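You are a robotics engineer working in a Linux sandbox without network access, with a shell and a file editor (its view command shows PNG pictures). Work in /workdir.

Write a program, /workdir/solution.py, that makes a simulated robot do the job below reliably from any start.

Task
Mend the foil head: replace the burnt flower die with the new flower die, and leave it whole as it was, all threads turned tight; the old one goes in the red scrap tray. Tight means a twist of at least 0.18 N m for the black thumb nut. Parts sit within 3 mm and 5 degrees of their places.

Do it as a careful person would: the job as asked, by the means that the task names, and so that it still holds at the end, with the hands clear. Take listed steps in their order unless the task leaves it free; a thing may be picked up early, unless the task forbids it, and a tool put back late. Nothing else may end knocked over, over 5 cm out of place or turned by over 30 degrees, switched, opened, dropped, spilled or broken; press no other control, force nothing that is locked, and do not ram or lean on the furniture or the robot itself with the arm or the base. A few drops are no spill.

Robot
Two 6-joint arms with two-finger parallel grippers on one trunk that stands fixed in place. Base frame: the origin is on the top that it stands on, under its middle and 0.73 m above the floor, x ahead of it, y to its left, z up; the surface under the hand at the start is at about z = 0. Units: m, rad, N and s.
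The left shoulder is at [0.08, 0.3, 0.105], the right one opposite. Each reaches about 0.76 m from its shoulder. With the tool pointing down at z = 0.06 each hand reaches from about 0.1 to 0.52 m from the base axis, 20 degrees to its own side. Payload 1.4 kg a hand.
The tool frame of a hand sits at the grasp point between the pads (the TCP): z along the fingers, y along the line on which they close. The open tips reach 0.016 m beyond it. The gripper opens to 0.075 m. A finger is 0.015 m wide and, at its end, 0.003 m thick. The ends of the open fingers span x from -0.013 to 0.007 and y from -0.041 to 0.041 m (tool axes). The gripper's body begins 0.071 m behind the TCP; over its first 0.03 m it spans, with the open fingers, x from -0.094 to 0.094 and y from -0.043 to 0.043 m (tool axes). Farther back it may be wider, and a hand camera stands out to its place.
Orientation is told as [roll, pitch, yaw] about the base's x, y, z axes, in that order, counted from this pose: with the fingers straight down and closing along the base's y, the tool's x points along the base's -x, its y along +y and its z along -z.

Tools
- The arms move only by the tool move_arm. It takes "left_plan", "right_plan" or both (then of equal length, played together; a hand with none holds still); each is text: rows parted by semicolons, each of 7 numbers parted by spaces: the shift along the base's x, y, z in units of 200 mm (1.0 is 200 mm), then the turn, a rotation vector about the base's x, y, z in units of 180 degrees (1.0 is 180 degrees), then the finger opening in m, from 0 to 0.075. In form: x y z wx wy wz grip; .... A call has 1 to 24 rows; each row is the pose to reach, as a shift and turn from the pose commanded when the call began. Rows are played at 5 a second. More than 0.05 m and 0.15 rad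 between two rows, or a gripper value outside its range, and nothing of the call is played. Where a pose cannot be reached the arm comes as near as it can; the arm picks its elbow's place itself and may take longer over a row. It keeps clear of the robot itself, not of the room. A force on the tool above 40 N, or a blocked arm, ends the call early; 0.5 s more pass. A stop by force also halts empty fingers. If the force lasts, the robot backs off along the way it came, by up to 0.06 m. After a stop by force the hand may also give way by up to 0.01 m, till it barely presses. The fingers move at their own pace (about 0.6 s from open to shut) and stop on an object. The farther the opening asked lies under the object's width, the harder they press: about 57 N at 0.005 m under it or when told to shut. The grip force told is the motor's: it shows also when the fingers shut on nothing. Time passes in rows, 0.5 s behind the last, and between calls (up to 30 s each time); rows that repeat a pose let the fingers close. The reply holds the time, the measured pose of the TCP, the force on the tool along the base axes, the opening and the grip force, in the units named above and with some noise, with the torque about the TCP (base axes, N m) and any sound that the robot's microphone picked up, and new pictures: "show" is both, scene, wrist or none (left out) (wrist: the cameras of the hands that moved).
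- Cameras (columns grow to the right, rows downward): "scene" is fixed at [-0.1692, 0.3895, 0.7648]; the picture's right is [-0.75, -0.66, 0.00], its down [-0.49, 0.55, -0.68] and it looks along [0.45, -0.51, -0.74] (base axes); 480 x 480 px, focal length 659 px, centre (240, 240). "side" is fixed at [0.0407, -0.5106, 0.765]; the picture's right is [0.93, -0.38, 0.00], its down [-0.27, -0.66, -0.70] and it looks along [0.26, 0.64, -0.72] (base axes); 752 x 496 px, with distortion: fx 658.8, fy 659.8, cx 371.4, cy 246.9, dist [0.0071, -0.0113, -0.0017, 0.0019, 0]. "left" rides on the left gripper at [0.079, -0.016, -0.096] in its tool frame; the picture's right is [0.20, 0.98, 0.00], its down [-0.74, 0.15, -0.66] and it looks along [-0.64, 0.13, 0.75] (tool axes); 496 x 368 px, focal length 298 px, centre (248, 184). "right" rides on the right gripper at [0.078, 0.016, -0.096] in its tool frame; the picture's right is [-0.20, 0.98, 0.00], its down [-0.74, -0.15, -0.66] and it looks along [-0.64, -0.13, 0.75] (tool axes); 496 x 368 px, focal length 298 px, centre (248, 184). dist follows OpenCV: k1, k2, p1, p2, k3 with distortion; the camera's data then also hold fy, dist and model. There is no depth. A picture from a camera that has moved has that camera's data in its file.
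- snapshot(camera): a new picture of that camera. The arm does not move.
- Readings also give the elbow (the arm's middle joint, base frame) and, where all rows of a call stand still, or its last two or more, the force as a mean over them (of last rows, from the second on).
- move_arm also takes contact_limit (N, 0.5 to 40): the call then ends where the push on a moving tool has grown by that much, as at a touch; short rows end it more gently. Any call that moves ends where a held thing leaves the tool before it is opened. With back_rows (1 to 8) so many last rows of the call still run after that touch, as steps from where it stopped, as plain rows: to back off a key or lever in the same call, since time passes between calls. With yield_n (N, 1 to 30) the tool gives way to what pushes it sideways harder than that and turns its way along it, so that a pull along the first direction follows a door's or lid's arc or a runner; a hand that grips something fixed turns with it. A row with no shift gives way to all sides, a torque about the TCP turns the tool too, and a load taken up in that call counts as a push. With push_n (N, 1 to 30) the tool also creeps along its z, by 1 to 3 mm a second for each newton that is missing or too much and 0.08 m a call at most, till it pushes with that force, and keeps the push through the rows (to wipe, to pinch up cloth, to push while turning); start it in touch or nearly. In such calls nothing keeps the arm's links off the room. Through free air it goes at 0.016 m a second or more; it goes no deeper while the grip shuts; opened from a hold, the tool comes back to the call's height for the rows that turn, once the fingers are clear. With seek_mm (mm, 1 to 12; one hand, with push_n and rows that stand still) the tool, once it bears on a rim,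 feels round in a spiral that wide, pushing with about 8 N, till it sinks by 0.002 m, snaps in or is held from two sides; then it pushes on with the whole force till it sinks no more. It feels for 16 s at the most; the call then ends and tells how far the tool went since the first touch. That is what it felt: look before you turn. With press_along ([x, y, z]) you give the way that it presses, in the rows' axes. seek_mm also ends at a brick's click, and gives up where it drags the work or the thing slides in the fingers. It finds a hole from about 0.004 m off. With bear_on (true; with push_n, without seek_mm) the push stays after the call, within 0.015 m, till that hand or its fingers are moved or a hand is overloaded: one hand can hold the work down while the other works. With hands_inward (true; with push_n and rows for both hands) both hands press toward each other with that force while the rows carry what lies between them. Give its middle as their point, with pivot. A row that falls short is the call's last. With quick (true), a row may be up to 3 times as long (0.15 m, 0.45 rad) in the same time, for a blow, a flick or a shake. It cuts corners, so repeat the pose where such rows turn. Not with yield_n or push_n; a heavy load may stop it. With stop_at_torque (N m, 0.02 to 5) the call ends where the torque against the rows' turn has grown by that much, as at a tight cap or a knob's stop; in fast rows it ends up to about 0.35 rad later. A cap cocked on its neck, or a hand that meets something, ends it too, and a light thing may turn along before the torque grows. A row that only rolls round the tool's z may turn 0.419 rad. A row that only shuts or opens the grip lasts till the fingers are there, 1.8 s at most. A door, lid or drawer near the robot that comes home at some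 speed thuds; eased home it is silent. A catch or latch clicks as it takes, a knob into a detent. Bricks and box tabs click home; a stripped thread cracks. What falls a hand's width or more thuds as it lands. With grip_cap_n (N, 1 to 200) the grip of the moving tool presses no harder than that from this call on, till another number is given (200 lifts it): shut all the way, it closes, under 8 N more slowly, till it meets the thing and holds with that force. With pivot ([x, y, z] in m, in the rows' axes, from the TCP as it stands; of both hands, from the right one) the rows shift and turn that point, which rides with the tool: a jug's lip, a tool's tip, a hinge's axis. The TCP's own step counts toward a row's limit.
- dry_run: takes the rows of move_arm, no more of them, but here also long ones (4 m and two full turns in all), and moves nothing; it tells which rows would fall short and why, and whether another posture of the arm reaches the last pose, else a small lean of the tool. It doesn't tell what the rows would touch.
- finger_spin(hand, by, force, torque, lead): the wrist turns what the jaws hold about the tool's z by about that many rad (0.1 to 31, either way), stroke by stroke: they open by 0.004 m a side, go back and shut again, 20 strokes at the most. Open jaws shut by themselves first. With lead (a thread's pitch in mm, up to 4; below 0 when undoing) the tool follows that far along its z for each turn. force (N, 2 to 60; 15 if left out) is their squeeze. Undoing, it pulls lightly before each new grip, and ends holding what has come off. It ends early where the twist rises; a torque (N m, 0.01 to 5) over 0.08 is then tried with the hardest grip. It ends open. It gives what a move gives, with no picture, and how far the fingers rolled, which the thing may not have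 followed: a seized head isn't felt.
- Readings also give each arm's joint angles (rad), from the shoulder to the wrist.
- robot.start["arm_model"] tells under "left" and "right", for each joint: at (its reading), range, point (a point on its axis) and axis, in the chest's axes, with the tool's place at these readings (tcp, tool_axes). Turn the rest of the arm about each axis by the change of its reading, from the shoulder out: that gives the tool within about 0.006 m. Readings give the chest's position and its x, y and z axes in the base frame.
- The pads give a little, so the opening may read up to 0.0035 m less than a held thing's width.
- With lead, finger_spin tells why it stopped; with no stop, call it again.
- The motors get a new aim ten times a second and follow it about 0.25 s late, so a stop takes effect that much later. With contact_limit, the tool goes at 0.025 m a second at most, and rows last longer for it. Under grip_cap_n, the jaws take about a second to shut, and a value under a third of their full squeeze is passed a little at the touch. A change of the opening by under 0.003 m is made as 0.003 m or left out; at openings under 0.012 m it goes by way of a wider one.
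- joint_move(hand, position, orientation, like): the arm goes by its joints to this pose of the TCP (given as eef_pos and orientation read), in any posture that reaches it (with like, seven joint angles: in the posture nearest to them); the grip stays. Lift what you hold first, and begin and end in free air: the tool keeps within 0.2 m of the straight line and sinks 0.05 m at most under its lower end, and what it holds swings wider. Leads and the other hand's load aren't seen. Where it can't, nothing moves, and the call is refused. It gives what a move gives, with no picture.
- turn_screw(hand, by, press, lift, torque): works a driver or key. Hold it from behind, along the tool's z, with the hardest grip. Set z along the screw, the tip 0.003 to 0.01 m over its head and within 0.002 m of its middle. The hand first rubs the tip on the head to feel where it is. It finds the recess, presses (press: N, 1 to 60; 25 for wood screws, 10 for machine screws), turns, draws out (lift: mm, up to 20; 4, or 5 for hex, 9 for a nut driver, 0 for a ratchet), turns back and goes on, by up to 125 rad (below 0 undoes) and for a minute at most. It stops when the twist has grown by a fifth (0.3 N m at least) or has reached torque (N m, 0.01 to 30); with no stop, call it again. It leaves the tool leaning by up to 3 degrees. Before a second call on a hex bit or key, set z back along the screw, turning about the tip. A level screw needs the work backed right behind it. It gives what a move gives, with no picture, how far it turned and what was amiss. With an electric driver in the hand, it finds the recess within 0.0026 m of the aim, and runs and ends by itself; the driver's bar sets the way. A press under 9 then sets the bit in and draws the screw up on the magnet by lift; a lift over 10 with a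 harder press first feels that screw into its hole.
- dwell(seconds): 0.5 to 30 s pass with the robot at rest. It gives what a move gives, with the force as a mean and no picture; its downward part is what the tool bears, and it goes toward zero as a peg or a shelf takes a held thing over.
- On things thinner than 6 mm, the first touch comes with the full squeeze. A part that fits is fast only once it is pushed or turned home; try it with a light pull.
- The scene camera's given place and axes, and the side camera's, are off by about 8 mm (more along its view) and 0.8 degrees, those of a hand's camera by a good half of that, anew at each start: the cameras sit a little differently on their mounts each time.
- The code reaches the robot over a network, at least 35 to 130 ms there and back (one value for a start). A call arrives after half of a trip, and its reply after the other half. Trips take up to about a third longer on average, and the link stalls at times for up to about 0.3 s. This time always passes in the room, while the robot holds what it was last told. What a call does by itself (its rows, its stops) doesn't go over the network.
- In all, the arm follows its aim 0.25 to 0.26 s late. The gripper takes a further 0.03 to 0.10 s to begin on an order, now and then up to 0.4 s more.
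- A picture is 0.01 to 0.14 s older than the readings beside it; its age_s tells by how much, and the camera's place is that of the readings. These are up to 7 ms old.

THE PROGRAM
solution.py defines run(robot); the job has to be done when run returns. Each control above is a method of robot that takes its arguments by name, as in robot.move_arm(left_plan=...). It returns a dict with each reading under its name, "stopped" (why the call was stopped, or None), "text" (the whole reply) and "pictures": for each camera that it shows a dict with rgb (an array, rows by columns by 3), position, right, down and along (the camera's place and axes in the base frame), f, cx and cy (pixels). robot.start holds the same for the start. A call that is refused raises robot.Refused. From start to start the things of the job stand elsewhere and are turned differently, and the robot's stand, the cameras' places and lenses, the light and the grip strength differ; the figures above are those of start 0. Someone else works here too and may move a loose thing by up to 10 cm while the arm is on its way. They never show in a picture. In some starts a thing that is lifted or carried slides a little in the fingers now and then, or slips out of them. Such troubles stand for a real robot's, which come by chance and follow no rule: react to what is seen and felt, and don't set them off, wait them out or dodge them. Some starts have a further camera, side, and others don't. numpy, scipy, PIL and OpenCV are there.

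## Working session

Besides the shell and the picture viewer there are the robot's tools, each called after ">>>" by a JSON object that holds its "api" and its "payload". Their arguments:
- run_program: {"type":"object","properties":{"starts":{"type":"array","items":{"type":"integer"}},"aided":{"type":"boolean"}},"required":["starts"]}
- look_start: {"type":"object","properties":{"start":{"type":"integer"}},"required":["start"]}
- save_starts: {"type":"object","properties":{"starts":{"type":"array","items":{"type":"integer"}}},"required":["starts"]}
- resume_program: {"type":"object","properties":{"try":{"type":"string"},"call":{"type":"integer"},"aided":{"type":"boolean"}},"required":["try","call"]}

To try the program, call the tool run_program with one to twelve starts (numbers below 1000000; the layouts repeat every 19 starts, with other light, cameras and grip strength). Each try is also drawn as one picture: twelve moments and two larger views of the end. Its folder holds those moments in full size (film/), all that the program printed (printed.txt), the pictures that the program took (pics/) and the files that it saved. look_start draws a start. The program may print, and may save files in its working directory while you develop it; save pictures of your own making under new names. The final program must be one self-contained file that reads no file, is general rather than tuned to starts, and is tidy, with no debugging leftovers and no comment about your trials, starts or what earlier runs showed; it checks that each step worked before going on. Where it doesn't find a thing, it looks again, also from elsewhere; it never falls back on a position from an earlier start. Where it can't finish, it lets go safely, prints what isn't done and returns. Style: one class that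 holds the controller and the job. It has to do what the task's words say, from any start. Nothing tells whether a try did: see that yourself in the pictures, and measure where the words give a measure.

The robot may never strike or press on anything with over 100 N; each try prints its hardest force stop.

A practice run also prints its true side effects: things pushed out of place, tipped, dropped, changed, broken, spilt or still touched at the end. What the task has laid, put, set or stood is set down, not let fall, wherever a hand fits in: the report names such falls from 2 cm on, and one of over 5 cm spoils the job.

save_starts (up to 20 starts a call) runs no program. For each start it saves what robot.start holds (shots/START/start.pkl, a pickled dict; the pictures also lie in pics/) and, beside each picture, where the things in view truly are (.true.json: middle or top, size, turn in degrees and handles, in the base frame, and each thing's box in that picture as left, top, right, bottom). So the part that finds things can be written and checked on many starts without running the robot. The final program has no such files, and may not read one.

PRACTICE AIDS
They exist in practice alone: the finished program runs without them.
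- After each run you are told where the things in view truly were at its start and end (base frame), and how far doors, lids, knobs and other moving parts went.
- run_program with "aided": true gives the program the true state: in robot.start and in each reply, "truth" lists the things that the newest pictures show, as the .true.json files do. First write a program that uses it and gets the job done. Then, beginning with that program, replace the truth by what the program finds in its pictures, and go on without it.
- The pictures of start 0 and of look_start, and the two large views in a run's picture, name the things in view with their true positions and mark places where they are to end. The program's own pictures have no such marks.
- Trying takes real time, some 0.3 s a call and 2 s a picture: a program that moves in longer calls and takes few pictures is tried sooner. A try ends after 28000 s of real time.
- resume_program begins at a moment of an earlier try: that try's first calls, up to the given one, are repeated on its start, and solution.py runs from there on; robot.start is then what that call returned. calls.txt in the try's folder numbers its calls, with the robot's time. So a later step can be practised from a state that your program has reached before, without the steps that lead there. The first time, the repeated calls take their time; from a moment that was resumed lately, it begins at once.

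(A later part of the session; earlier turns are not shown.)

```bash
        thing.pose = self.levelled(self.believed(hand, view.read) @ inv(view.tool) @ found.pose, level)

    @staticmethod
    def lies_flat(pose, level=0.0):
        return tilt_of(pose) < 0.09 and abs(pose[2, 3] - level) < 0.009

    def levelled(self, pose, level=0.0):
        return flat((*pose[:2, 3], level), yaw_of(pose)) if self.lies_flat(pose, level) else pose

    def sight_hold(self, hand):
        """Measure how the held part sits in the fingers; False if it cannot be made out."""
        arm, view = self.arms[hand], self.look(hand)
        view.pose, model = arm.mount, arm.held.kind.model
        found = fit(view, model, arm.hold, HOLD_DOUBT)
        if found.match < 0.68:
            wider = search(view, model, scatter(arm.hold, HOLD_DOUBT * 2.5, 80), 12, HOLD_DOUBT * 3)
            found = wider if wider.match > found.match + 0.05 else found
        self.note("hold", arm.held.name, found.match, found.count, offset(found.pose, arm.hold) * MD, found.pose[:3, 3] / MM)
        self.show(view, [(model, found.pose)])
        if found.match > 0.45:
            arm.hold = found.pose
        return found.match > 0.45

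    def on_seat(self, view, part):
        """The best fit of a part on its studs or in its pocket, at any height."""
        seat, others = self.seat_of(part), [(self.model_of(self.head, part), self.head.pose)]
        guesses = [at_height(seat, z) for z in np.arange(seat[2, 3], self.entry_of(part), 2.5 * MM)]
        fits = [graded(view, part, part.kind.model, fit(view, part.kind.model, pose, spread(2, 3, 2, 1), others))
                for pose in guesses]
        return best_of(found for found in fits if apart(found.pose, seat) < 4 * MM)

    def may_be_seated(self, part):
        """Whether all that belongs under a part is on the head, and nothing that belongs over it or in its place."""
        return part.seat[2, 3] > 0 and all(
            (other.where == "head") == (other.seat[2, 3] < part.seat[2, 3])
            for other in self.parts if other is not part and other.kind not in (DIE, part.kind)
        ) and (part.kind is DIE) != any(die.where == "head" for die in (self.old_die, self.new_die) if die is not part)

    def look_for(self, view, thing, span):
        """The best fit of a lost thing within span of its last place."""
        model, fits = thing.kind.model, []
        wanted = self.work_place(thing) & (norm(TABLE[..., :2] - thing.pose[:2, 3], axis=-1) < span)
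        fits.append(detect(view, thing, model, wanted))
        if thing.kind.turns > 2 and view.hand:
            fits.append(detect(view, thing, model, wanted, fallen=True))
            fits[-1].score -= 0.05
        return best_of(fits)

    def locate(self, thing):
        """Look for a lost thing: on the head if it was lost there, round its last place, and then everywhere."""
        best = Record(score=0.0)
        for count, view in enumerate(itertools.chain(self.views_round(thing.pose), self.sweep())):
            if count < 3 and self.may_be_seated(thing) and apart(thing.pose, self.seat_of(thing)) < 0.03:
                seated = self.on_seat(view, thing)
                self.note("on seat", thing.name, seated.score)
                if seated.score > 0.6:
                    thing.pose, thing.where = at_height(self.seat_of(thing), seated.pose[2, 3]), "head"
                    return
            found = self.look_for(view, thing, 0.18 if count < 3 else 1)
            self.note("looked", thing.name, view.hand, found.score, *([found.pose[:3, 3] / MM, np.degrees(tilt_of(found.pose))] if found.score > 0 else []))
            self.show(view, [(thing.kind.model, found.pose)] if found.score > 0 else [])
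            best = best_of([best, found])
            if best.score > 0.68 or best.score > 0.55 and count >= 2:
                break
        if best.score < 0.45:
            raise RuntimeError(f"the {thing.name} is nowhere to be seen")
        pose = best.pose if tilt_of(best.pose) > 0.8 else self.turned_like(best.pose, thing.pose, thing.kind.turns)
        thing.pose, thing.where = self.levelled(pose), "loose"
        self.tell(thing)

E
cat > src/g_hand.py <<'E'
    # ---- gripping and setting down

    @staticmethod
    def opening_for(part):
        return NUT_OPENING if part.kind is NUT and part.where == "head" else min(OPEN, part.kind.width + 0.03)

    def grasp_for(self, hand, part):
        """The best tool pose to grip a part from. A part that has fallen over is taken leaning towards its axis."""
        sort, options = part.kind, []
        body = gripper_points(self.opening_for(part))
        for i, lean in itertools.product(range(sort.turns), np.linspace(-MOST_LEAN, MOST_LEAN, 5)):
            across, axis = part.pose[:3, :3] @ turn(UP * 2 * np.pi * i / sort.turns)[:, 1], part.pose[:3, 2]
            if abs(across[2]) > 0.75:
                continue
            down = (across * across[2] - UP) / np.sqrt(1 - across[2] ** 2)
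            pitch = np.arctan2(np.cross(axis, down) @ across, -axis @ down)
            along = turn(across * lean) @ down
            place = apply(part.pose, UP * sort.waist) - along * (sort.grip - sort.waist)
            grasp = frame(np.c_[np.cross(across, along), across, along], place)
            lift = max(0, -self.clearance(apply(grasp, body), 3 * MM, part))
            cost = (abs(self.roll_of(hand, grasp)) + 4 * abs(across[2]) + 300 * lift
                    + 4 * (abs(lean) if abs(pitch) < 0.5 else abs(wrap(pitch - lean)))
                    + 30 * self.crowding(apply(grasp, body)) + (sort.turns == 2 and part.gripped not in (None, i)))
            options.append((cost, len(options), i, raised(grasp, lift)))
        for _, _, i, grasp in sorted(options):
            if self.reaches(hand, grasp):
                part.gripped = i if part.where == "head" else part.gripped
                return grasp
        raise RuntimeError(f"the {part.name} lies where the {hand} hand cannot grip it")

    def close_on(self, hand, part):
        """Shut the fingers, which turns and shifts the part to lie square between them."""
        hold = inv(self.believed(hand)) @ part.pose
        self.set_grip(hand, 0.0)
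        self.note("closed", part.name, self.gap(hand) / MM)
        if not -4 * MM < self.gap(hand) - part.kind.width < 3 * MM:
            if part.where != "head" or self.gap(hand) < part.kind.width:
                part.where = "lost"
            raise RuntimeError(f"the fingers missed the {part.name}")
        turns = part.kind.turns
        across = max((hold[:3, :3] @ turn(UP * 2 * np.pi * i / turns)[:, 1] for i in range(turns)), key=lambda way: way[1])
        axes = Rotation.align_vectors([(0, 1, 0)], [across])[0].as_matrix() @ hold[:3, :3]
        waist = apply(hold, UP * part.kind.waist) * (1, 0, 1)
        self.arms[hand].hold = frame(axes, waist - axes[:, 2] * part.kind.waist)

    def take(self, hand, part):
        arm = self.arms[hand]
        arm.held, arm.rests, arm.bare_trim, part.where = part, 0, arm.trim, "hand"
        self.retrim(hand, arm.trim + np.r_[UP * part.kind.sag, 0, 0, 0])

    def part_with(self, hand, where):
        """Note that the held part is no longer carried, and give it."""
        arm = self.arms[hand]
        part, arm.held, arm.rests = arm.held, None, 2
        part.pose, part.where = self.believed(hand) @ arm.hold, where
        self.retrim(hand, arm.bare_trim)
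        return part

    def let_go(self, hand, where):
        part = self.part_with(hand, where)
        self.play(hand, [self.read_pose(hand)])
        self.set_grip(hand, min(OPEN, part.kind.width + 0.022))
        return part

    def held_pose(self, hand):
        return self.believed(hand) @ self.arms[hand].hold

    def pick_up(self, hand, part):
        self.set_grip(hand, self.opening_for(part))
        for lift in (0.055, 0.025):
            self.travel(hand, raised(self.grasp_for(hand, part), lift))
            self.sight_thing(hand, part)
        grasp = self.grasp_for(hand, part)
        self.travel(hand, raised(grasp, 0.022))
        self.move(hand, raised(grasp, 5 * MM))
        self.settle(hand, raised(grasp, 3.5 * MM), 2 * MM)
        before = part.pose
        self.sight_thing(hand, part)
        grasp[:2, 3] += part.pose[:2, 3] - before[:2, 3]
        self.shake(hand, [raised(grasp, z * MM) for z in (2, 1, 0, -1, -1)], 1.3, 0.8)
        self.note("grasp", offset(self.believed(hand), grasp) * MD)
        self.close_on(hand, part)
        self.take(hand, part)
        self.move(hand, raised(self.believed(hand), 0.016))
        self.sight_hold(hand)

    def tool_for(self, hand, pose):
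        """The easiest tool pose that puts the held part at this pose, or at one that looks the same."""
        arm = self.arms[hand]
        turns = arm.held.kind.turns
        tools = [spun(pose, 2 * np.pi * i / turns) @ inv(arm.hold) for i in range(turns)]
        return min(enumerate(tools), key=lambda item: abs(self.roll_of(hand, item[1])) + (turns == 2) * item[0])[1]

    def tool_to_stand(self, hand, pose):
        """The tool pose that stands the held part at this pose, or leans it as far that way as the hand can."""
        arm, options = self.arms[hand], []
        sort = arm.held.kind
        for i in range(sort.turns if sort.turns == 2 or tilt_of(pointing_down(0 * UP) @ arm.hold) < 0.3 else 12):
            tool = spun(pose, 2 * np.pi * i / (sort.turns if sort.turns == 2 or tilt_of(pointing_down(0 * UP) @ arm.hold) < 0.3 else 12)) @ inv(arm.hold)
            excess = np.arccos(np.clip(-tool[2, 2], -1, 1)) - MOST_LEAN
            if excess > 0:
                hinge = np.cross(UP, tool[:3, 2])
                tool = nudge(tool, np.r_[0, 0, 0, excess * hinge / norm(hinge)])
                tool = raised(tool, pose[2, 3] - apply(tool @ arm.hold, sort.model.points)[:, 2].min())
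            body = apply(tool, gripper_points(self.opening_for(arm.held)))
            cost = abs(self.roll_of(hand, tool)) + 30 * self.crowding(body) + 100 * max(0, -self.clearance(body, 5 * MM))
            options.append((cost, i, tool))
        return next((tool for _, _, tool in sorted(options) if self.reaches(hand, tool)), min(options)[2])

    def set_down(self, hand, pose, where="loose"):
        """Lower the held part until it is borne, let go, and see that it stands there."""
        self.travel(hand, raised(self.tool_to_stand(hand, pose), 0.013))
        self.sight_hold(hand)
        tool = self.tool_to_stand(hand, pose)
        self.travel(hand, raised(tool, 0.013))
        for steps in ((9, 6, 4, 2, 0, -2, -4, -6), (-7, -9, -11, -13)):
            self.shake(hand, [raised(tool, z * MM) for z in steps], 1.3, 0.8)
            above = self.believed(hand)[2, 3] - tool[2, 3]
            if above < 2.5 * MM:
                break
        self.note("down", offset(self.believed(hand), tool) * MD)
        if above > 9 * MM:
            self.leeway = np.minimum(self.leeway, norm(TABLE[..., :2] - pose[:2, 3], axis=-1))
            raise RuntimeError(f"something is in the way of the {self.arms[hand].held.name}")
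        part = self.let_go(hand, where)
        part.pose = flat((*part.pose[:2, 3], pose[2, 3]), yaw_of(part.pose))
        self.move(hand, raised(self.believed(hand), 0.05))
        self.sight_thing(hand, part)

    def free_spot(self, part, hands):
        """The nearest bare place, with room for the fingers, that these hands reach."""
        sort, spots = part.kind, []
        room = np.array([0.008, 0.022]) + sort.half if sort.turns == 2 else np.full(2, sort.width / 2 + 0.022)
        area = sort.hull[sort.hull[:, 2] == 0] * (*(room / sort.half), 0)
        area = np.vstack([area, area / 2])
        turned = np.radians([0, 30, -30, 60, -60, 90] if sort.turns == 2 else [0])
        for x, y, angle in itertools.product(np.arange(0.1, 0.42, 0.01), np.arange(-0.5, 0.5, 0.02), turned):
            spot = flat((x, y, 0), yaw_of(self.head.pose) + angle)
            if norm((x, y)) > 0.15 and all(0.19 < self.radius(hand, spot) < REACH - 0.01 for hand in hands):
                cramped = max(0, 0.1 - self.leeway[cell_of(spot[:3, 3])])
                spots.append((apart(spot, part.pose) + 0.03 * abs(angle) + 8 * cramped, len(spots), spot))
        kept = [other for other in self.parts if other.spot is not None and other is not part]
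        for _, _, spot in sorted(spots):
            points = apply(spot, area)
            if (self.leeway[cell_of(points)].min() > 0.012 and not self.ground(points, 0.012, part).any()
                    and not any(heights(other.kind, other.spot, points, 0.016).any() for other in kept)):
                return spot
        raise RuntimeError(f"there is no room to lay the {part.name} down")

    def lay_down(self, hand, *other_hands):
        """Put the held part on the table, where the other hand too reaches it if that is asked."""
        part = self.arms[hand].held
        part.pose = self.held_pose(hand)
        spot, part.spot = self.free_spot(part, [hand, *other_hands]), None
        self.set_down(hand, spot)

    def hand_between(self, start, goal):
        """The hand that reaches both places, if there is one."""
        hands = sorted(SIDE, key=lambda hand: self.radius(hand, goal))
        return next((hand for hand in hands if self.radius(hand, goal) < max(REACH, self.radius(hands[0], goal) + MM)
                     and self.radius(hand, start) < REACH + 0.01), None)

    def grip(self, hand, part):
        (self.take_off if part.where == "head" else self.pick_up)(self.use(hand), part)
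        return hand

    def fetch(self, part, goal):
        """Get a part, upright, into a hand that reaches the goal; by way of the table if need be."""
        for _ in range(4):
            hand = self.hand_between(part.pose, goal)
            if hand and (part.where == "head" or self.lies_flat(part.pose)):
                return self.grip(hand, part)
            self.lay_down(self.grip(hand or self.nearest_hand(part.pose), part), hand or self.nearest_hand(goal))
        raise RuntimeError(f"the {part.name} cannot be got into the right hand")

    # ---- work on the head

    def seat_of(self, part):
        return self.head.pose @ part.seat

    @staticmethod
    def entry_of(part):
        """The height at which a part meets its pocket or its studs."""
        return POCKET_TOP if part.kind is DIE else STUD_TOP

    def approach(self, hand, poses):
        """Look at the head from these poses, so that the hand knows its way there."""
        seen = []
        for pose in poses:
            self.travel(hand, pose)
            seen.append(self.sight_head(hand))
        if not any(seen):
            raise RuntimeError("the head cannot be made out")

    def take_off(self, hand, part):
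        self.set_grip(hand, self.opening_for(part))
        if part.kind is NUT:
            self.unscrew(hand, part)
        else:
            grasp = self.grasp_for(hand, part)
            self.approach(hand, [at_height(grasp, z) for z in (0.105, 0.09)])
            self.move(hand, raised(grasp, 5 * MM))
            for lift in (0.5, 1.5, 2.5):
                self.settle(hand, raised(grasp, lift * MM))
                self.sight_head(hand)
                if self.believed(hand)[2, 3] > grasp[2, 3] - MM:
                    break
            self.note("grasp", offset(self.believed(hand), grasp) * MD)
            self.close_on(hand, part)
            self.take(hand, part)
        self.lift_clear(hand)
        self.sight_hold(hand)

    def lift_clear(self, hand):
        """Draw the held part straight up out of the pocket or off the studs."""
        rise = self.entry_of(self.arms[hand].held) + 0.012 - self.held_pose(hand)[2, 3]
        if rise > 0:
            self.move(hand, raised(self.believed(hand), rise), 0.004)
        if self.held_pose(hand)[2, 3] < self.entry_of(self.arms[hand].held) + 2 * MM:
            raise RuntimeError(f"the {self.arms[hand].held.name} does not come off")

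    def put_on(self, hand, part):
        """Lower the held part into its pocket or over its studs; a nut is left in the fingers, ready to be turned."""
        arm, seat, entry = self.arms[hand], self.seat_of(part), self.entry_of(part)
        rest = THREAD_START if part.kind is NUT else seat[2, 3]

        def tool(z, aside=(0, 0)):
            pose = flat((*(seat[:2, 3] + aside), z), yaw_of(seat))
            if part.kind is not NUT:
                return self.tool_for(hand, pose)
            return spun(pose, self.bearing(hand, pose) + STROKE - yaw_of(pose @ inv(arm.hold))) @ inv(arm.hold)

        for attempt in range(5):
            aside = 1.5 * MM * (attempt > 1) * np.array([np.cos(2.1 * attempt), np.sin(2.1 * attempt)])
            for height, go in ((entry + 0.012, self.travel), (entry + 0.005, self.settle)):
                go(hand, tool(height, aside))
                if not self.sight_hold(hand) or tilt_of(pointing_down(0 * UP) @ arm.hold) > 0.2:
                    raise RuntimeError(f"the {part.name} sits askew in the fingers")
                if part.kind.turns > 2:
                    self.sight_head(hand, 0.6)
            self.tell(part)
            if self.press_home(hand, lambda z, stir: tool(z, aside + stir), entry + 0.004, rest):
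                return
            self.lift_clear(hand)
        raise RuntimeError(f"the {part.name} does not go on")

    def press_home(self, hand, tool, height, rest):
        """Go down in stages as long as the part follows; where it hangs, stir it round under a light push."""
        stuck = 0
        while stuck < 3:
            goal = max(height - (0.007 if stuck else 0.013), rest - 0.005 - stuck * 2 * MM)
            steps = np.r_[np.linspace(height, goal, 9)[1:], goal] if not stuck else np.full(11, goal)
            stir = [stuck * 1.8 * MM * np.array([np.cos(angle), np.sin(angle)]) for angle in np.arange(len(steps)) * 0.7]
            self.shake(hand, [tool(z, aside) for z, aside in zip(steps, stir[:-1] + [0])])
            before, height = height, self.held_pose(hand)[2, 3]
            self.note("pressed", stuck, height / MM, np.array(self.reading[hand + "_wrist_force"]))
            if height < rest + 2.8 * MM:
                return True
            stuck = 0 if height < before - (2 if stuck else 6.5) * MM else stuck + 1
        return False

    def check_seated(self, hand, part):
        """See from above that a part sits in its place."""
        self.move(hand, at_height(self.believed(hand), 0.1 if part.kind is NUT else 0.09))
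        view = self.sight_head(hand)
        found = self.on_seat(view, part) if view else Record(score=0.0)
        self.note("seated", part.name, found.score, *([offset(found.pose, self.seat_of(part)) * MD] if found.score else []))
        self.tell(part)
        if found.score < 0.45 or found.pose[2, 3] > self.seat_of(part)[2, 3] + 2.5 * MM or tilt_of(found.pose) > 0.07:
            part.where = "lost"
            raise RuntimeError(f"the {part.name} does not sit in its place")

    # ---- turning the nuts

    def nut_grasp(self, hand, nut, roll):
        return pointing_down(nut.pose[:3, 3] + UP * NUT.grip, self.bearing(hand, nut.pose) + roll)

    def roll_over_nut(self, hand, nut, end, lift=0.0, **options):
        start = self.roll_of(hand, self.believed(hand))
        rolls = np.linspace(start, end, int(abs(end - start) / 0.135) + 2)[1:]
        return self.follow(hand, [raised(self.nut_grasp(hand, nut, roll), lift) for roll in rolls], **options)

    def reach_nut(self, hand, nut, roll):
        self.set_grip(hand, NUT_OPENING)
        self.approach(hand, [at_height(self.nut_grasp(hand, nut, turned), 0.104) for turned in (0, -roll, 0, roll)])
        self.move(hand, self.nut_grasp(hand, nut, roll))
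        self.settle(hand, self.nut_grasp(hand, nut, roll), 3 * MM)
        self.close_on(hand, nut)

    def grip_anew(self, hand, nut, roll):
        self.set_grip(hand, NUT_OPENING)
        self.roll_over_nut(hand, nut, roll)
        self.close_on(hand, nut)

    def unscrew(self, hand, nut):
        self.reach_nut(hand, nut, -STROKE)
        for _ in range(24):
            self.roll_over_nut(hand, nut, STROKE)
            nut.pose = at_height(nut.pose, min(nut.pose[2, 3] + STROKE / np.pi * PITCH, THREAD_START))
            if nut.pose[2, 3] > THREAD_START - 1.5 * MM and self.comes_up(hand, nut):
                return
            self.grip_anew(hand, nut, -STROKE)
        raise RuntimeError("a thumb nut does not come off")

    def comes_up(self, hand, nut):
        """Try the gripped nut with a light pull, and take it if it comes."""
        start = self.believed(hand)
        self.take(hand, nut)
        self.move(hand, raised(start, 0.012), 0.004)
        self.note("pull", (self.believed(hand)[2, 3] - start[2, 3]) / MM)
        if self.believed(hand)[2, 3] > start[2, 3] + 0.006:
            return True
        pose = nut.pose
        self.part_with(hand, "head").pose = pose
        self.play(hand, [self.command_for(hand, start)[0]])
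        return False

    def screw_down(self, hand, nut):
        """Run the gripped nut down its stud and turn it tight."""
        seat = self.seat_of(nut)
        for stroke in range(26):
            stopped = not self.roll_over_nut(hand, nut, -STROKE, -2 * MM, stop_at_torque=0.2)
            nut.pose = at_height(seat, max(nut.pose[2, 3] - (not stopped) * STROKE / np.pi * PITCH, seat[2, 3]))
            if stopped or nut.pose[2, 3] <= seat[2, 3]:
                first = self.tighten(hand, nut)
                if first > TWIST_AIM or first > 0.1 and max(first, self.tighten(hand, nut)) > TWIST_LEAST:
                    self.set_grip(hand, NUT_OPENING)
                    return
            self.grip_anew(hand, nut, STROKE)
        raise RuntimeError("a thumb nut does not get tight")

    def tighten(self, hand, nut):
        """Turn the nut on in small steps; gives the twist that it took, beyond the wrist's own friction."""
        def twist_at(roll):
            self.play(hand, [self.command_for(hand, self.nut_grasp(hand, nut, roll))[0]] * 3)
            return self.reading[hand + "_torque"][2]

        self.set_grip(hand, NUT_OPENING)
        self.roll_over_nut(hand, nut, 0.8)
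        friction = np.mean([twist_at(roll) for roll in np.arange(0.7, 0.3, -0.07)][2:])
        self.close_on(hand, nut)
        twists = [0.0]
        for roll in np.arange(0.28, -0.45, -0.035):
            twists.append(twist_at(roll) - friction)
            if min(twists[-2:]) > TWIST_AIM - 0.03 and np.mean(twists[-2:]) > TWIST_AIM:
                break
        self.note("tighten", friction, np.array(twists) * 10)
        return np.convolve(twists, [0.5, 0.5]).max()

E
cat > src/h_main.py <<'E'
    # ---- the job

    def get_ready(self):
        for hand, arm in self.arms.items():
            if arm.mount is None:
                self.calibrate_camera(hand)
                self.settle(hand, self.believed(hand))
                arm.trim = np.zeros(6)
        for thing in (self.head, self.tray, *self.parts):
            thing.where = "lost"
        self.find_things()
        if not all(self.hand_between(self.head.pose, thing.pose) for thing in (self.tray, self.new_die)):
            self.old_die.spot = self.free_spot(self.old_die, SIDE)
        for part in self.stack[1:]:
            part.spot = self.free_spot(part, [self.nearest_hand(part.pose)])

    def lay_aside(self, part):
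        while part.where != "loose" or not self.lies_flat(part.pose):
            self.lay_down(self.grip(self.nearest_hand(part.pose), part))

    def in_tray(self, part):
        return (abs(apply(inv(self.tray.pose), apply(part.pose, UP * DIE.waist))[:2]) < TRAY.half - 0.012).all()

    def scrap(self, part):
        if self.tray.where == "lost":
            self.locate(self.tray)
        hand = self.fetch(part, self.tray.pose)
        self.travel(hand, raised(self.tool_to_stand(hand, self.tray.pose), TRAY.height + 0.015))
        self.sight_thing(hand, self.tray)
        self.set_down(hand, raised(self.tray.pose, 4 * MM), "tray")
        part.spot = None

    def build_in(self, part):
        seat, hand = self.seat_of(part), None
        if part.where != "head" or part.kind is not NUT and part.pose[2, 3] > seat[2, 3] + 2.5 * MM:
            hand = self.fetch(part, seat)
            self.put_on(hand, part)
            if part.kind is NUT:
                self.part_with(hand, "head").pose = at_height(seat, THREAD_START)
                self.play(hand, [self.read_pose(hand)])
            else:
                self.let_go(hand, "head")
        elif part.kind is NUT:
            hand = self.use(self.nearest_hand(seat))
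            self.reach_nut(hand, part, STROKE)
        if part.kind is NUT:
            self.screw_down(hand, part)
        part.pose = seat
        if hand:
            self.check_seated(hand, part)

    def recover(self):
        """After a mishap: put down what is held, and get the empty hands up out of the work."""
        for hand, arm in self.arms.items():
            if arm.held:
                if apart(self.held_pose(hand), self.seat_of(arm.held)) < 0.01:
                    self.lift_clear(hand)
                self.lay_down(hand)
                continue
            if arm.grip == 0 and self.gap(hand) > 5 * MM:
                self.set_grip(hand, min(OPEN, self.gap(hand) + 0.018))
            if self.believed(hand)[2, 3] < 0.1:
                self.move(hand, at_height(self.believed(hand), 0.105))
            self.set_grip(hand, OPEN)

    def persist(self, step, *part):
        for attempt in range(TRIES):
            try:
                if attempt:
                    self.recover()
                for lost in (thing for thing in part if thing.where == "lost"):
                    self.locate(lost)
                return step(*part)
            except RuntimeError as error:
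                trouble = error
                self.note("TROUBLE", trouble)
                print(f"Mishap: {trouble}.")
        raise trouble

    def mend(self):
        steps = [("finding the head, the tray and the new die", self.get_ready)]
        steps += [(f"taking off the {part.name}", self.lay_aside, part) for part in (*self.nuts, self.guide, self.frame)]
        steps += [("putting the burnt die in the tray", self.scrap, self.old_die)]
        steps += [(f"fitting the {part.name}", self.build_in, part) for part in (self.new_die, *self.stack[1:])]
        try:
            while steps:
                self.persist(*steps[0][1:])
                steps.pop(0)
            print("Done: the head is whole with the new die, both nuts are tight, and the burnt die is in the tray.")
        except RuntimeError as trouble:
            print(f"Given up, as {trouble}. Not done: {'; '.join(step[0] for step in steps)}.")
        self.withdraw()

    def withdraw(self):
        """End with both hands empty, open and clear of the work."""
        for _ in range(3):
            try:
                self.recover()
                for hand in SIDE:
                    self.park(hand)
                return
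            except RuntimeError as trouble:
                print(f"Mishap: {trouble}.")


E
sed -i 's/^import itertools$/import itertools\nimport re/; s/^from scipy.spatial.transform import Rotation/from scipy.linalg import block_diag\nfrom scipy.ndimage import distance_transform_edt\nfrom scipy.spatial.transform import Rotation/' src/a_geom.py
cat > dev/e10.py <<'E'
    def find_things(s):
        super().find_things()
        np.save('leeway.npy',s.leeway)
        for t,n in ((s.head,'guide'),(s.tray,'tray'),(s.new_die,'new flower')):
            tr=s.true(n)
            if tr: s.note('init',t.name,(t.pose[:2,3]-tr[0]['centre'][:2])*1e3,np.degrees(wrap(yaw_of(t.pose)-np.radians(tr[0]['yaw']),2*np.pi/t.kind.turns)))
    def get_ready(s):
        super().get_ready()
        s.note('spots',[(p.name,(p.spot[:2,3]*1e3).round().tolist(),round(np.degrees(yaw_of(p.spot)))) for p in s.parts if p.spot is not None])
def run(robot):
    d=Dev(robot)
    try: d.mend()
    except Exception: d.note(traceback.format_exc());print(traceback.format_exc()[-200:])
    finally: d.save()
E
./mk.sh e10; python3 -m pyflakes solution.py 2>/dev/null | head
```

```text
(no output)
```

>>> {"api": "run_program", "payload": {"starts": [23,29], "aided": true}}

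```text
start 23: the program ran to its end; ended at 68 s after 31 calls; force stops 0; side effects: none; picture: runs/017_start23/film.png
truly, at the start (base frame, m): new flower die middle [0.121, -0.015, 0.016], turned -20.0 degrees; black die frame middle [0.31, 0.22, 0.029], turned -90.0 degrees; silver foil guide middle [0.31, 0.22, 0.04], turned -90.0 degrees; black thumb nut middle [0.31, 0.284, 0.055], turned -90.0 degrees; black thumb nut middle [0.31, 0.156, 0.055], turned -90.0 degrees; burnt flower die middle [0.31, 0.22, 0.032], turned -90.0 degrees; scrap top [0.222, 0.396, 0.004], turned -114.0 degrees; white mouth seal middle [0.35, -0.345, 0.006], turned 90.0 degrees; silvered glass liner middle [0.365, -0.44, 0.078], turned 90.0 degrees; orange shoulder ring middle [0.255, -0.365, 0.007], turned 90.0 degrees; foil head leaflet middle [0.534, 0.117, 0.133], turned -95.0 degrees; red scrap tray middle [0.222, 0.396, 0.015], turned -114.0 degrees
truly, at the end (base frame, m): new flower die middle [0.121, -0.015, 0.016], turned -20.0 degrees; black die frame middle [0.31, 0.22, 0.029], turned -90.0 degrees; silver foil guide middle [0.31, 0.22, 0.04], turned -90.0 degrees; black thumb nut middle [0.31, 0.284, 0.055], turned -90.0 degrees; black thumb nut middle [0.31, 0.156, 0.055], turned -90.0 degrees; burnt flower die middle [0.31, 0.22, 0.032], turned -90.0 degrees; scrap top [0.222, 0.396, 0.004], turned -114.0 degrees; red scrap tray middle [0.222, 0.396, 0.015], turned -114.0 degrees; orange shoulder ring middle [0.255, -0.365, 0.007], turned 90.0 degrees; white mouth seal middle [0.35, -0.345, 0.006], turned 90.0 degrees; silvered glass liner middle [0.365, -0.44, 0.078], turned 90.0 degrees; foil head leaflet middle [0.534, 0.117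, 0.133], turned -95.0 degrees
y", line 924, in find_things
    self.note("first", found.view.hand, found.match, found.count)
                       ^^^^^^^^^^
AttributeError: 'types.SimpleNamespace' object has no attribute 'view'

start 29: the program ran to its end; ended at 750 s after 349 calls; force stops 0; side effects: none; picture: runs/017_start29/film.png
truly, at the start (base frame, m): new flower die middle [0.208, -0.187, 0.016], turned 3.0 degrees; black die frame middle [0.26, 0.02, 0.029], turned -90.0 degrees; silver foil guide middle [0.26, 0.02, 0.04], turned -90.0 degrees; black thumb nut middle [0.26, 0.084, 0.055], turned -90.0 degrees; black thumb nut middle [0.26, -0.044, 0.055], turned -90.0 degrees; burnt flower die middle [0.26, 0.02, 0.032], turned -90.0 degrees; scrap top [0.253, 0.255, 0.004], turned -74.0 degrees; red scrap tray middle [0.253, 0.255, 0.015], turned -74.0 degrees; foil head leaflet middle [0.562, 0.152, 0.133], turned -92.0 degrees; orange shoulder ring middle [0.205, -0.565, 0.007], turned 90.0 degrees; silvered glass liner middle [0.315, -0.64, 0.078], turned 90.0 degrees; black liner cushion middle [0.205, -0.655, 0.01], turned 90.0 degrees
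truly, at the end (base frame, m): new flower die middle [0.143, -0.156, 0.016], turned -1.0 degrees; black die frame middle [0.158, 0.013, 0.005], turned -90.0 degrees; silver foil guide middle [0.358, 0.049, 0.006], turned -90.0 degrees; black thumb nut middle [0.177, 0.153, 0.011], turned -81.0 degrees; black thumb nut middle [0.348, -0.089, 0.011], turned -101.0 degrees; burnt flower die middle [0.253, 0.257, 0.02], turned 17.0 degrees; scrap top [0.252, 0.255, 0.004], turned -74.0 degrees; red scrap tray middle [0.252, 0.255, 0.015], turned -74.0 degrees; foil head leaflet middle [0.562, 0.152, 0.133], turned -92.0 degrees
Mishap: the scrap tray is not where it was.
Mishap: the scrap tray is not where it was.
Mishap: the new die is not where it was.
.kind not in (DIE, part.kind)
                                                     ^^^^^^^^^^^^^^^^^^^^^^^^^^^^^^^^^^
ValueError: operands could not be broadcast together with shapes (444,3) (422,3)
```

```bash
cd /workdir && ls && cat mk.sh && wc -l src/*.py dev/*.py && cat src/a_geom.py src/b_models.py
```

```text
dev
mk.sh
pics
runs
shots
solution.py
src
src_v1
start0
#!/bin/bash
cd /workdir && cat src/[a-h]_*.py dev/hooks.py dev/${1:-e7}.py > solution.py && python3 -c "import ast;ast.parse(open('solution.py').read())"
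   169 src/a_geom.py
    98 src/b_models.py
   260 src/c_vision.py
    58 src/d_kin.py
   267 src/e_job.py
   213 src/f_see.py
   349 src/g_hand.py
   105 src/h_main.py
    41 dev/base.py
    28 dev/col.py
    19 dev/col2.py
   157 dev/ctl.py
    23 dev/det.py
    21 dev/e1.py
    14 dev/e10.py
    31 dev/e2.py
    20 dev/e3.py
    27 dev/e4.py
    40 dev/e5.py
    65 dev/e6.py
    31 dev/e7.py
    24 dev/e8.py
    24 dev/e9.py
    71 dev/fitfinger.py
    35 dev/headfits.py
    44 dev/hooks.py
    29 dev/kin.py
    26 dev/lib.py
    26 dev/mont.py
    25 dev/nutfit.py
     6 dev/ov.py
    20 dev/plot.py
    22 dev/replay.py
    17 dev/shapes.py
   156 dev/vis.py
    16 dev/zoom.py
  2577 total
"""Mend the foil head: swap the burnt flower die for the new one and build the head up again."""
import itertools
import re
from types import SimpleNamespace as Record

import cv2
import numpy as np
from numpy.linalg import inv, norm
from scipy.linalg import block_diag
from scipy.ndimage import distance_transform_edt
from scipy.spatial.transform import Rotation

MM = 1e-3
UP = np.array([0.0, 0.0, 1.0])
FINGERS_DOWN = np.diag([-1.0, 1.0, -1.0])
SIDE = {"left": 1, "right": -1}


# ---------------------------------------------------------------- poses (4 x 4 matrices)

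def frame(axes=np.eye(3), place=(0, 0, 0)):
    pose = np.eye(4)
    pose[:3, :3], pose[:3, 3] = axes, place
    return pose


def turn(vector):
    return cv2.Rodrigues(np.asarray(vector, float))[0]


def flat(place, yaw=0.0):
    return frame(turn(UP * yaw), place)


def pointing_down(place, yaw=0.0):
    return frame(turn(UP * yaw) @ FINGERS_DOWN, place)


def apply(pose, points):
    return np.asarray(points) @ pose[:3, :3].T + pose[:3, 3]


def nudge(pose, step):
    """Shift a pose and turn it about its own origin, both along the base axes."""
    return frame(turn(step[3:]) @ pose[:3, :3], pose[:3, 3] + step[:3])


def raised(pose, by):
    return frame(pose[:3, :3], pose[:3, 3] + UP * by)


def at_height(pose, z):
    return raised(pose, z - pose[2, 3])


def offset(to, start):
    """The step with which nudge takes start to to."""
    return np.concatenate([to[:3, 3] - start[:3, 3], cv2.Rodrigues(to[:3, :3] @ start[:3, :3].T)[0].ravel()])


def spun(pose, angle):
    """The pose turned about the vertical through its origin."""
    return nudge(pose, np.array([0, 0, 0, 0, 0, angle]))


def yaw_of(pose):
    return np.arctan2(-pose[0, 1], pose[1, 1])


def tilt_of(pose):
    return np.arccos(np.clip(pose[2, 2], -1, 1))


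def wrap(angle, period=2 * np.pi):
    return (angle + period / 2) % period - period / 2


def apart(a, b):
    """The level distance between two poses."""
    return norm(a[:2, 3] - b[:2, 3])


def spread(across, height, tilt, yaw):
    """Standard deviations of a pose, given in mm and degrees."""
    return np.r_[np.array([across, across, height]) * MM, np.radians([tilt, tilt, yaw])]


# ---------------------------------------------------------------- edge models (sizes in mm)

def shape(points=(), tangents=(), boxes=(), drums=()):
    """Points on a thing's edges with their directions, and the boxes and upright drums that hide them."""
    return Record(points=np.reshape(points, (-1, 3)), tangents=np.reshape(tangents, (-1, 3)),
                  boxes=np.reshape(boxes, (-1, 2, 3)), drums=np.reshape(drums, (-1, 5)))


def join(*shapes):
    return shape(*(np.concatenate(field) for field in zip(*(vars(s).values() for s in shapes))))


def moved(model, x, y, z):
    by = np.array([x, y, z]) * MM
    return shape(model.points + by, model.tangents, model.boxes + by, model.drums + (by[0], by[1], 0, by[2], by[2]))


def line(a, b, pitch=2.0):
    a, b = np.array(a, float), np.array(b, float)
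    count = max(1, int(norm(b - a) / pitch))
    return shape((a + np.outer((np.arange(count) + 0.5) / count, b - a)) * MM, [(b - a) / norm(b - a)] * count)


def rectangle(x, y, z, pitch=2.0):
    corners = [(x, y, z), (-x, y, z), (-x, -y, z), (x, -y, z)]
    return join(*(line(corners[i - 1], corners[i], pitch) for i in range(4)))


def ring(radius, z, pitch=2.0):
    angle = np.linspace(0, 2 * np.pi, max(12, int(2 * np.pi * radius / pitch)), endpoint=False)
    cos, sin = np.cos(angle), np.sin(angle)
    return shape(np.c_[radius * cos, radius * sin, z + 0 * cos] * MM, np.c_[-sin, cos, 0 * cos])


def block(x, y, foot, top, window=0, pitch=2.0):
    edges = [rectangle(x, y, foot, pitch), rectangle(x, y, top, pitch)]
    if top - foot > 7:
        edges += [line((a, b, foot + 1), (a, b, top - 1), pitch) for a in (x, -x) for b in (y, -y)]
    pieces = [(-x, -y, x, y)]
    if window:
        edges += [rectangle(window, window, top, pitch), rectangle(window, window, foot, pitch)]
        pieces = [(-x, -y, -window, y), (window, -y, x, y), (-x, -y, x, -window), (-x, window, x, y)]
    boxes = [[(a + 0.15, b + 0.15, foot + 0.05), (c - 0.15, d - 0.15, top - 0.15)] for a, b, c, d in pieces]
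    return join(shape(boxes=np.array(boxes) * MM), *edges)


def drum(radius, foot, top):
    return join(shape(drums=np.array([0, 0, radius, foot, top]) * MM), ring(radius, foot))


def hidden(model, eye, points):
    """Which points the model's body hides from the eye (all in the model's frame)."""
    sight = eye - points
    sight = np.where(abs(sight) < 1e-9, 1e-9, sight)
    out = np.zeros(len(points), bool)
    for low, high in model.boxes:
        a, b = (low - points) / sight, (high - points) / sight
        out |= np.maximum(np.minimum(a, b).max(1), 0) < np.minimum(np.maximum(a, b).min(1), 1)
    for x, y, radius, foot, top in model.drums:
        a, b = (foot + 0.05 * MM - points[:, 2]) / sight[:, 2], (top - 0.2 * MM - points[:, 2]) / sight[:, 2]
        enter, leave = np.maximum(np.minimum(a, b), 0), np.minimum(np.maximum(a, b), 1)
        start, way = points[:, :2] - (x, y), sight[:, :2]
        nearest = np.clip(-(start * way).sum(1) / (way ** 2).sum(1), enter, leave)
        out |= (enter < leave) & (norm(start + nearest[:, None] * way, axis=1) < radius - 0.2 * MM)
    return out


def outline(model, eye):
    """The edge points and drum contours that the eye can see."""
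    points, tangents = [model.points], [model.tangents]
    for x, y, radius, foot, top in model.drums:
        way = eye[:2] - (x, y)
        if norm(way) > 2 * radius:
            z = np.arange(foot + MM, top, 1.5 * MM)
            for angle in np.arctan2(way[1], way[0]) + np.array([1, -1]) * np.arccos(radius / norm(way)):
                points.append(np.c_[0 * z + x + radius * np.cos(angle), 0 * z + y + radius * np.sin(angle), z])
                tangents.append(np.tile(UP, (len(z), 1)))
    points, tangents = np.vstack(points), np.vstack(tangents)
    seen = ~hidden(model, eye, points)
    return points[seen], tangents[seen]




def pair(model, x):
    return join(moved(model, x, 0, 0), moved(model, -x, 0, 0))


def flower(z):
    """The die's relief: eight petals round a dot."""
    angle = np.linspace(0, 2 * np.pi, 12, endpoint=False)
    points = np.c_[8.7 + 4.9 * np.cos(angle), 2.4 * np.sin(angle), z + 0 * angle]
    tangents = np.c_[-4.9 * np.sin(angle), 2.4 * np.cos(angle), 0 * angle]
    turns = [turn(UP * i * np.pi / 4).T for i in range(8)]
    return join(*(shape(points @ axes * MM, tangents / norm(tangents, axis=1, keepdims=True) @ axes) for axes in turns))


def basin(x, y, top):
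    """A tray with thin walls; its round corners are left out."""
    edges = [line(a, b, 3) for inset, z in ((0, 0), (0, top), (3.3, 4)) for side in (1, -1)
             for a, b in (((9 - x, side * (y - inset), z), (x - 9, side * (y - inset), z)),
                          ((side * (x - inset), 9 - y, z), (side * (x - inset), y - 9, z)))]
    x, y, top = x - 0.2, y - 0.2, top - 0.2
    walls = [[(-x, -y, 0.1), (x, y, 3.8)], [(-x, -y, 1), (x, 3 - y, top)], [(-x, y - 3, 1), (x, y, top)],
             [(-x, -y, 1), (3 - x, y, top)], [(x - 3, -y, 1), (x, y, top)]]
    return join(shape(boxes=np.array(walls) * MM), *edges)


def kind(model, half, height, turns=2, **sizes):
    """A thing's model, its size, its turns of symmetry and points all over its foot and top.

    A part is held by its width at its waist, with the TCP at the height grip, and its weight makes the arm sag."""
    x, y, z = np.meshgrid(*(np.linspace(-size, size, int(size / 9) + 2) for size in half), (0, height))
    return Record(model=model, half=np.array(half) * MM, height=height * MM, turns=turns,
                  hull=np.c_[x.ravel(), y.ravel(), z.ravel()] * MM, **{name: size * MM for name, size in sizes.items()})


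STUD_X, STUD_TOP, THREAD_START, PITCH, POCKET_TOP = 64, 60.5 * MM, 52 * MM, 1.25 * MM, 24 * MM
BASE = kind(join(block(105, 36, -0.4, 4.2, pitch=3), block(84, 28, 5, 24, window=22.6, pitch=3),
                 shape(boxes=np.array([(-23, -23, 4), (23, 23, 15.8)]) * MM),
                 pair(join(drum(4, 24, 60), ring(4, 60)), STUD_X),
                 pair(moved(ring(4, 5), 0, 26.5, 0), 96), pair(moved(ring(4, 5), 0, -26.5, 0), 96)), (84, 30), 55)
FRAME = kind(join(block(82, 29, 0, 10, window=17.6, pitch=3), pair(ring(5.6, 10), STUD_X)),
             (82, 29), 10, waist=5, grip=18, width=58, sag=4)
GUIDE = kind(join(block(78, 26, 0, 10, window=21.1, pitch=3), pair(ring(5.6, 10), STUD_X),
                  pair(pair(line((0, -22, 11), (0, 22, 11), 3), 2), 29)),
             (78, 26), 12, waist=5, grip=19, width=52, sag=4)
NUT = kind(join(drum(12.85, 10, 21), drum(7, 0, 10), ring(12, 22, 1.5), ring(4.6, 22)),
           (12, 12), 22, turns=12, waist=16, grip=24.5, width=25, sag=0.5)
DIE = kind(join(block(21, 21, 0, 8), block(16, 16, 8, 31.3), flower(31.8)),
           (21, 21), 32, turns=4, waist=20, grip=30, width=32, sag=5.5)
TRAY = kind(basin(60, 50, 30), (60, 50), 30)


def fingers(gap, eye):
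    """The contour of the two fingers in the tool frame, as the hand's camera sees it."""
    edges = []
    for side in (1, -1):
        tip, far_tip, back, bend, knee, far_root = np.array(
            [(5.7, -0.19, 16.06), (-6.53, -0.26, 15), (6.27, 2.61, 16.93), (6.4, 7.57, -10.94),
             (6.38, 24.62, -51.89), (-63.03, 2.87, -48.52)]) * (1, side, 1) + (0, side * gap / MM / 2, 0)
        pieces = [(back, bend, 0.02, 0.88, 2), (bend, knee, 0.1, 0.87, 2), (tip, back, 0.15, 0.85, 0.6)]
        if eye[1] * side < gap / 2 - 0.004:
            pieces += [(far_tip, far_root, 0.02, 0.76, 3), (tip, far_tip, 0.1, 0.9, 1.8)]
        edges += [line(a + (b - a) * start, a + (b - a) * end, pitch) for a, b, start, end, pitch in pieces]
    return join(*edges)


def gripper_hulls(gap):
    """Convex pieces, in the tool frame, that cover the gripper in its own camera's picture."""
    end = [(7.5, -1, 17.5), (-8, -1, 16.5), (7.5, 3.8, 18), (-8, 3.8, 16.5)]
    bend = [(7.5, -1, -10), (-32, -1, -10), (7.5, 8.5, -10), (-32, 8.5, -10)]
    root = [(9, 0, -70), (-82, 0, -68), (8, 26, -50), (-50, 26, -50), (8, 26, -70)]
    body = [(x, y, z) for x, z in ((9, -57), (20, -72), (-70, -62)) for y in (90, -90)]
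    return [(np.array(piece) * MM + (0, gap / 2, 0)) * (1, side, 1)
            for piece in (end + bend, bend + root) for side in (1, -1)] + [np.array(body) * MM]


def gripper_points(gap):
    """Points all over the gripper, in the tool frame."""
    hulls = gripper_hulls(gap) + [np.array([(x, y, -71) for x in (94, -94) for y in (43, -43)]) * MM]
    return np.vstack([(hull[:, None] + hull)[np.triu_indices(len(hull))] / 2 for hull in hulls])


def heights(sort, pose, points, margin):
    """The height of a thing under these points, grown sideways by margin."""
    if tilt_of(pose) > 0.15:
        hull = apply(pose, sort.hull)
        near = norm(points[..., None, :2] - hull[:, :2], axis=-1) < margin + 0.012
        return (near * hull[:, 2]).max(-1)
    local = apply(inv(flat(pose[:3, 3], yaw_of(pose))), points)[..., :2]
    height = np.zeros(points.shape[:-1])
    for low, high in sort.model.boxes:
        inside = ((local > low[:2] - margin) & (local < high[:2] + margin)).all(-1)
        height = np.maximum(height, (pose[2, 3] + high[2]) * inside)
    for x, y, radius, _, top in sort.model.drums:
        height = np.maximum(height, (pose[2, 3] + top) * (norm(local - (x, y), axis=-1) < radius + margin))
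    return height
```

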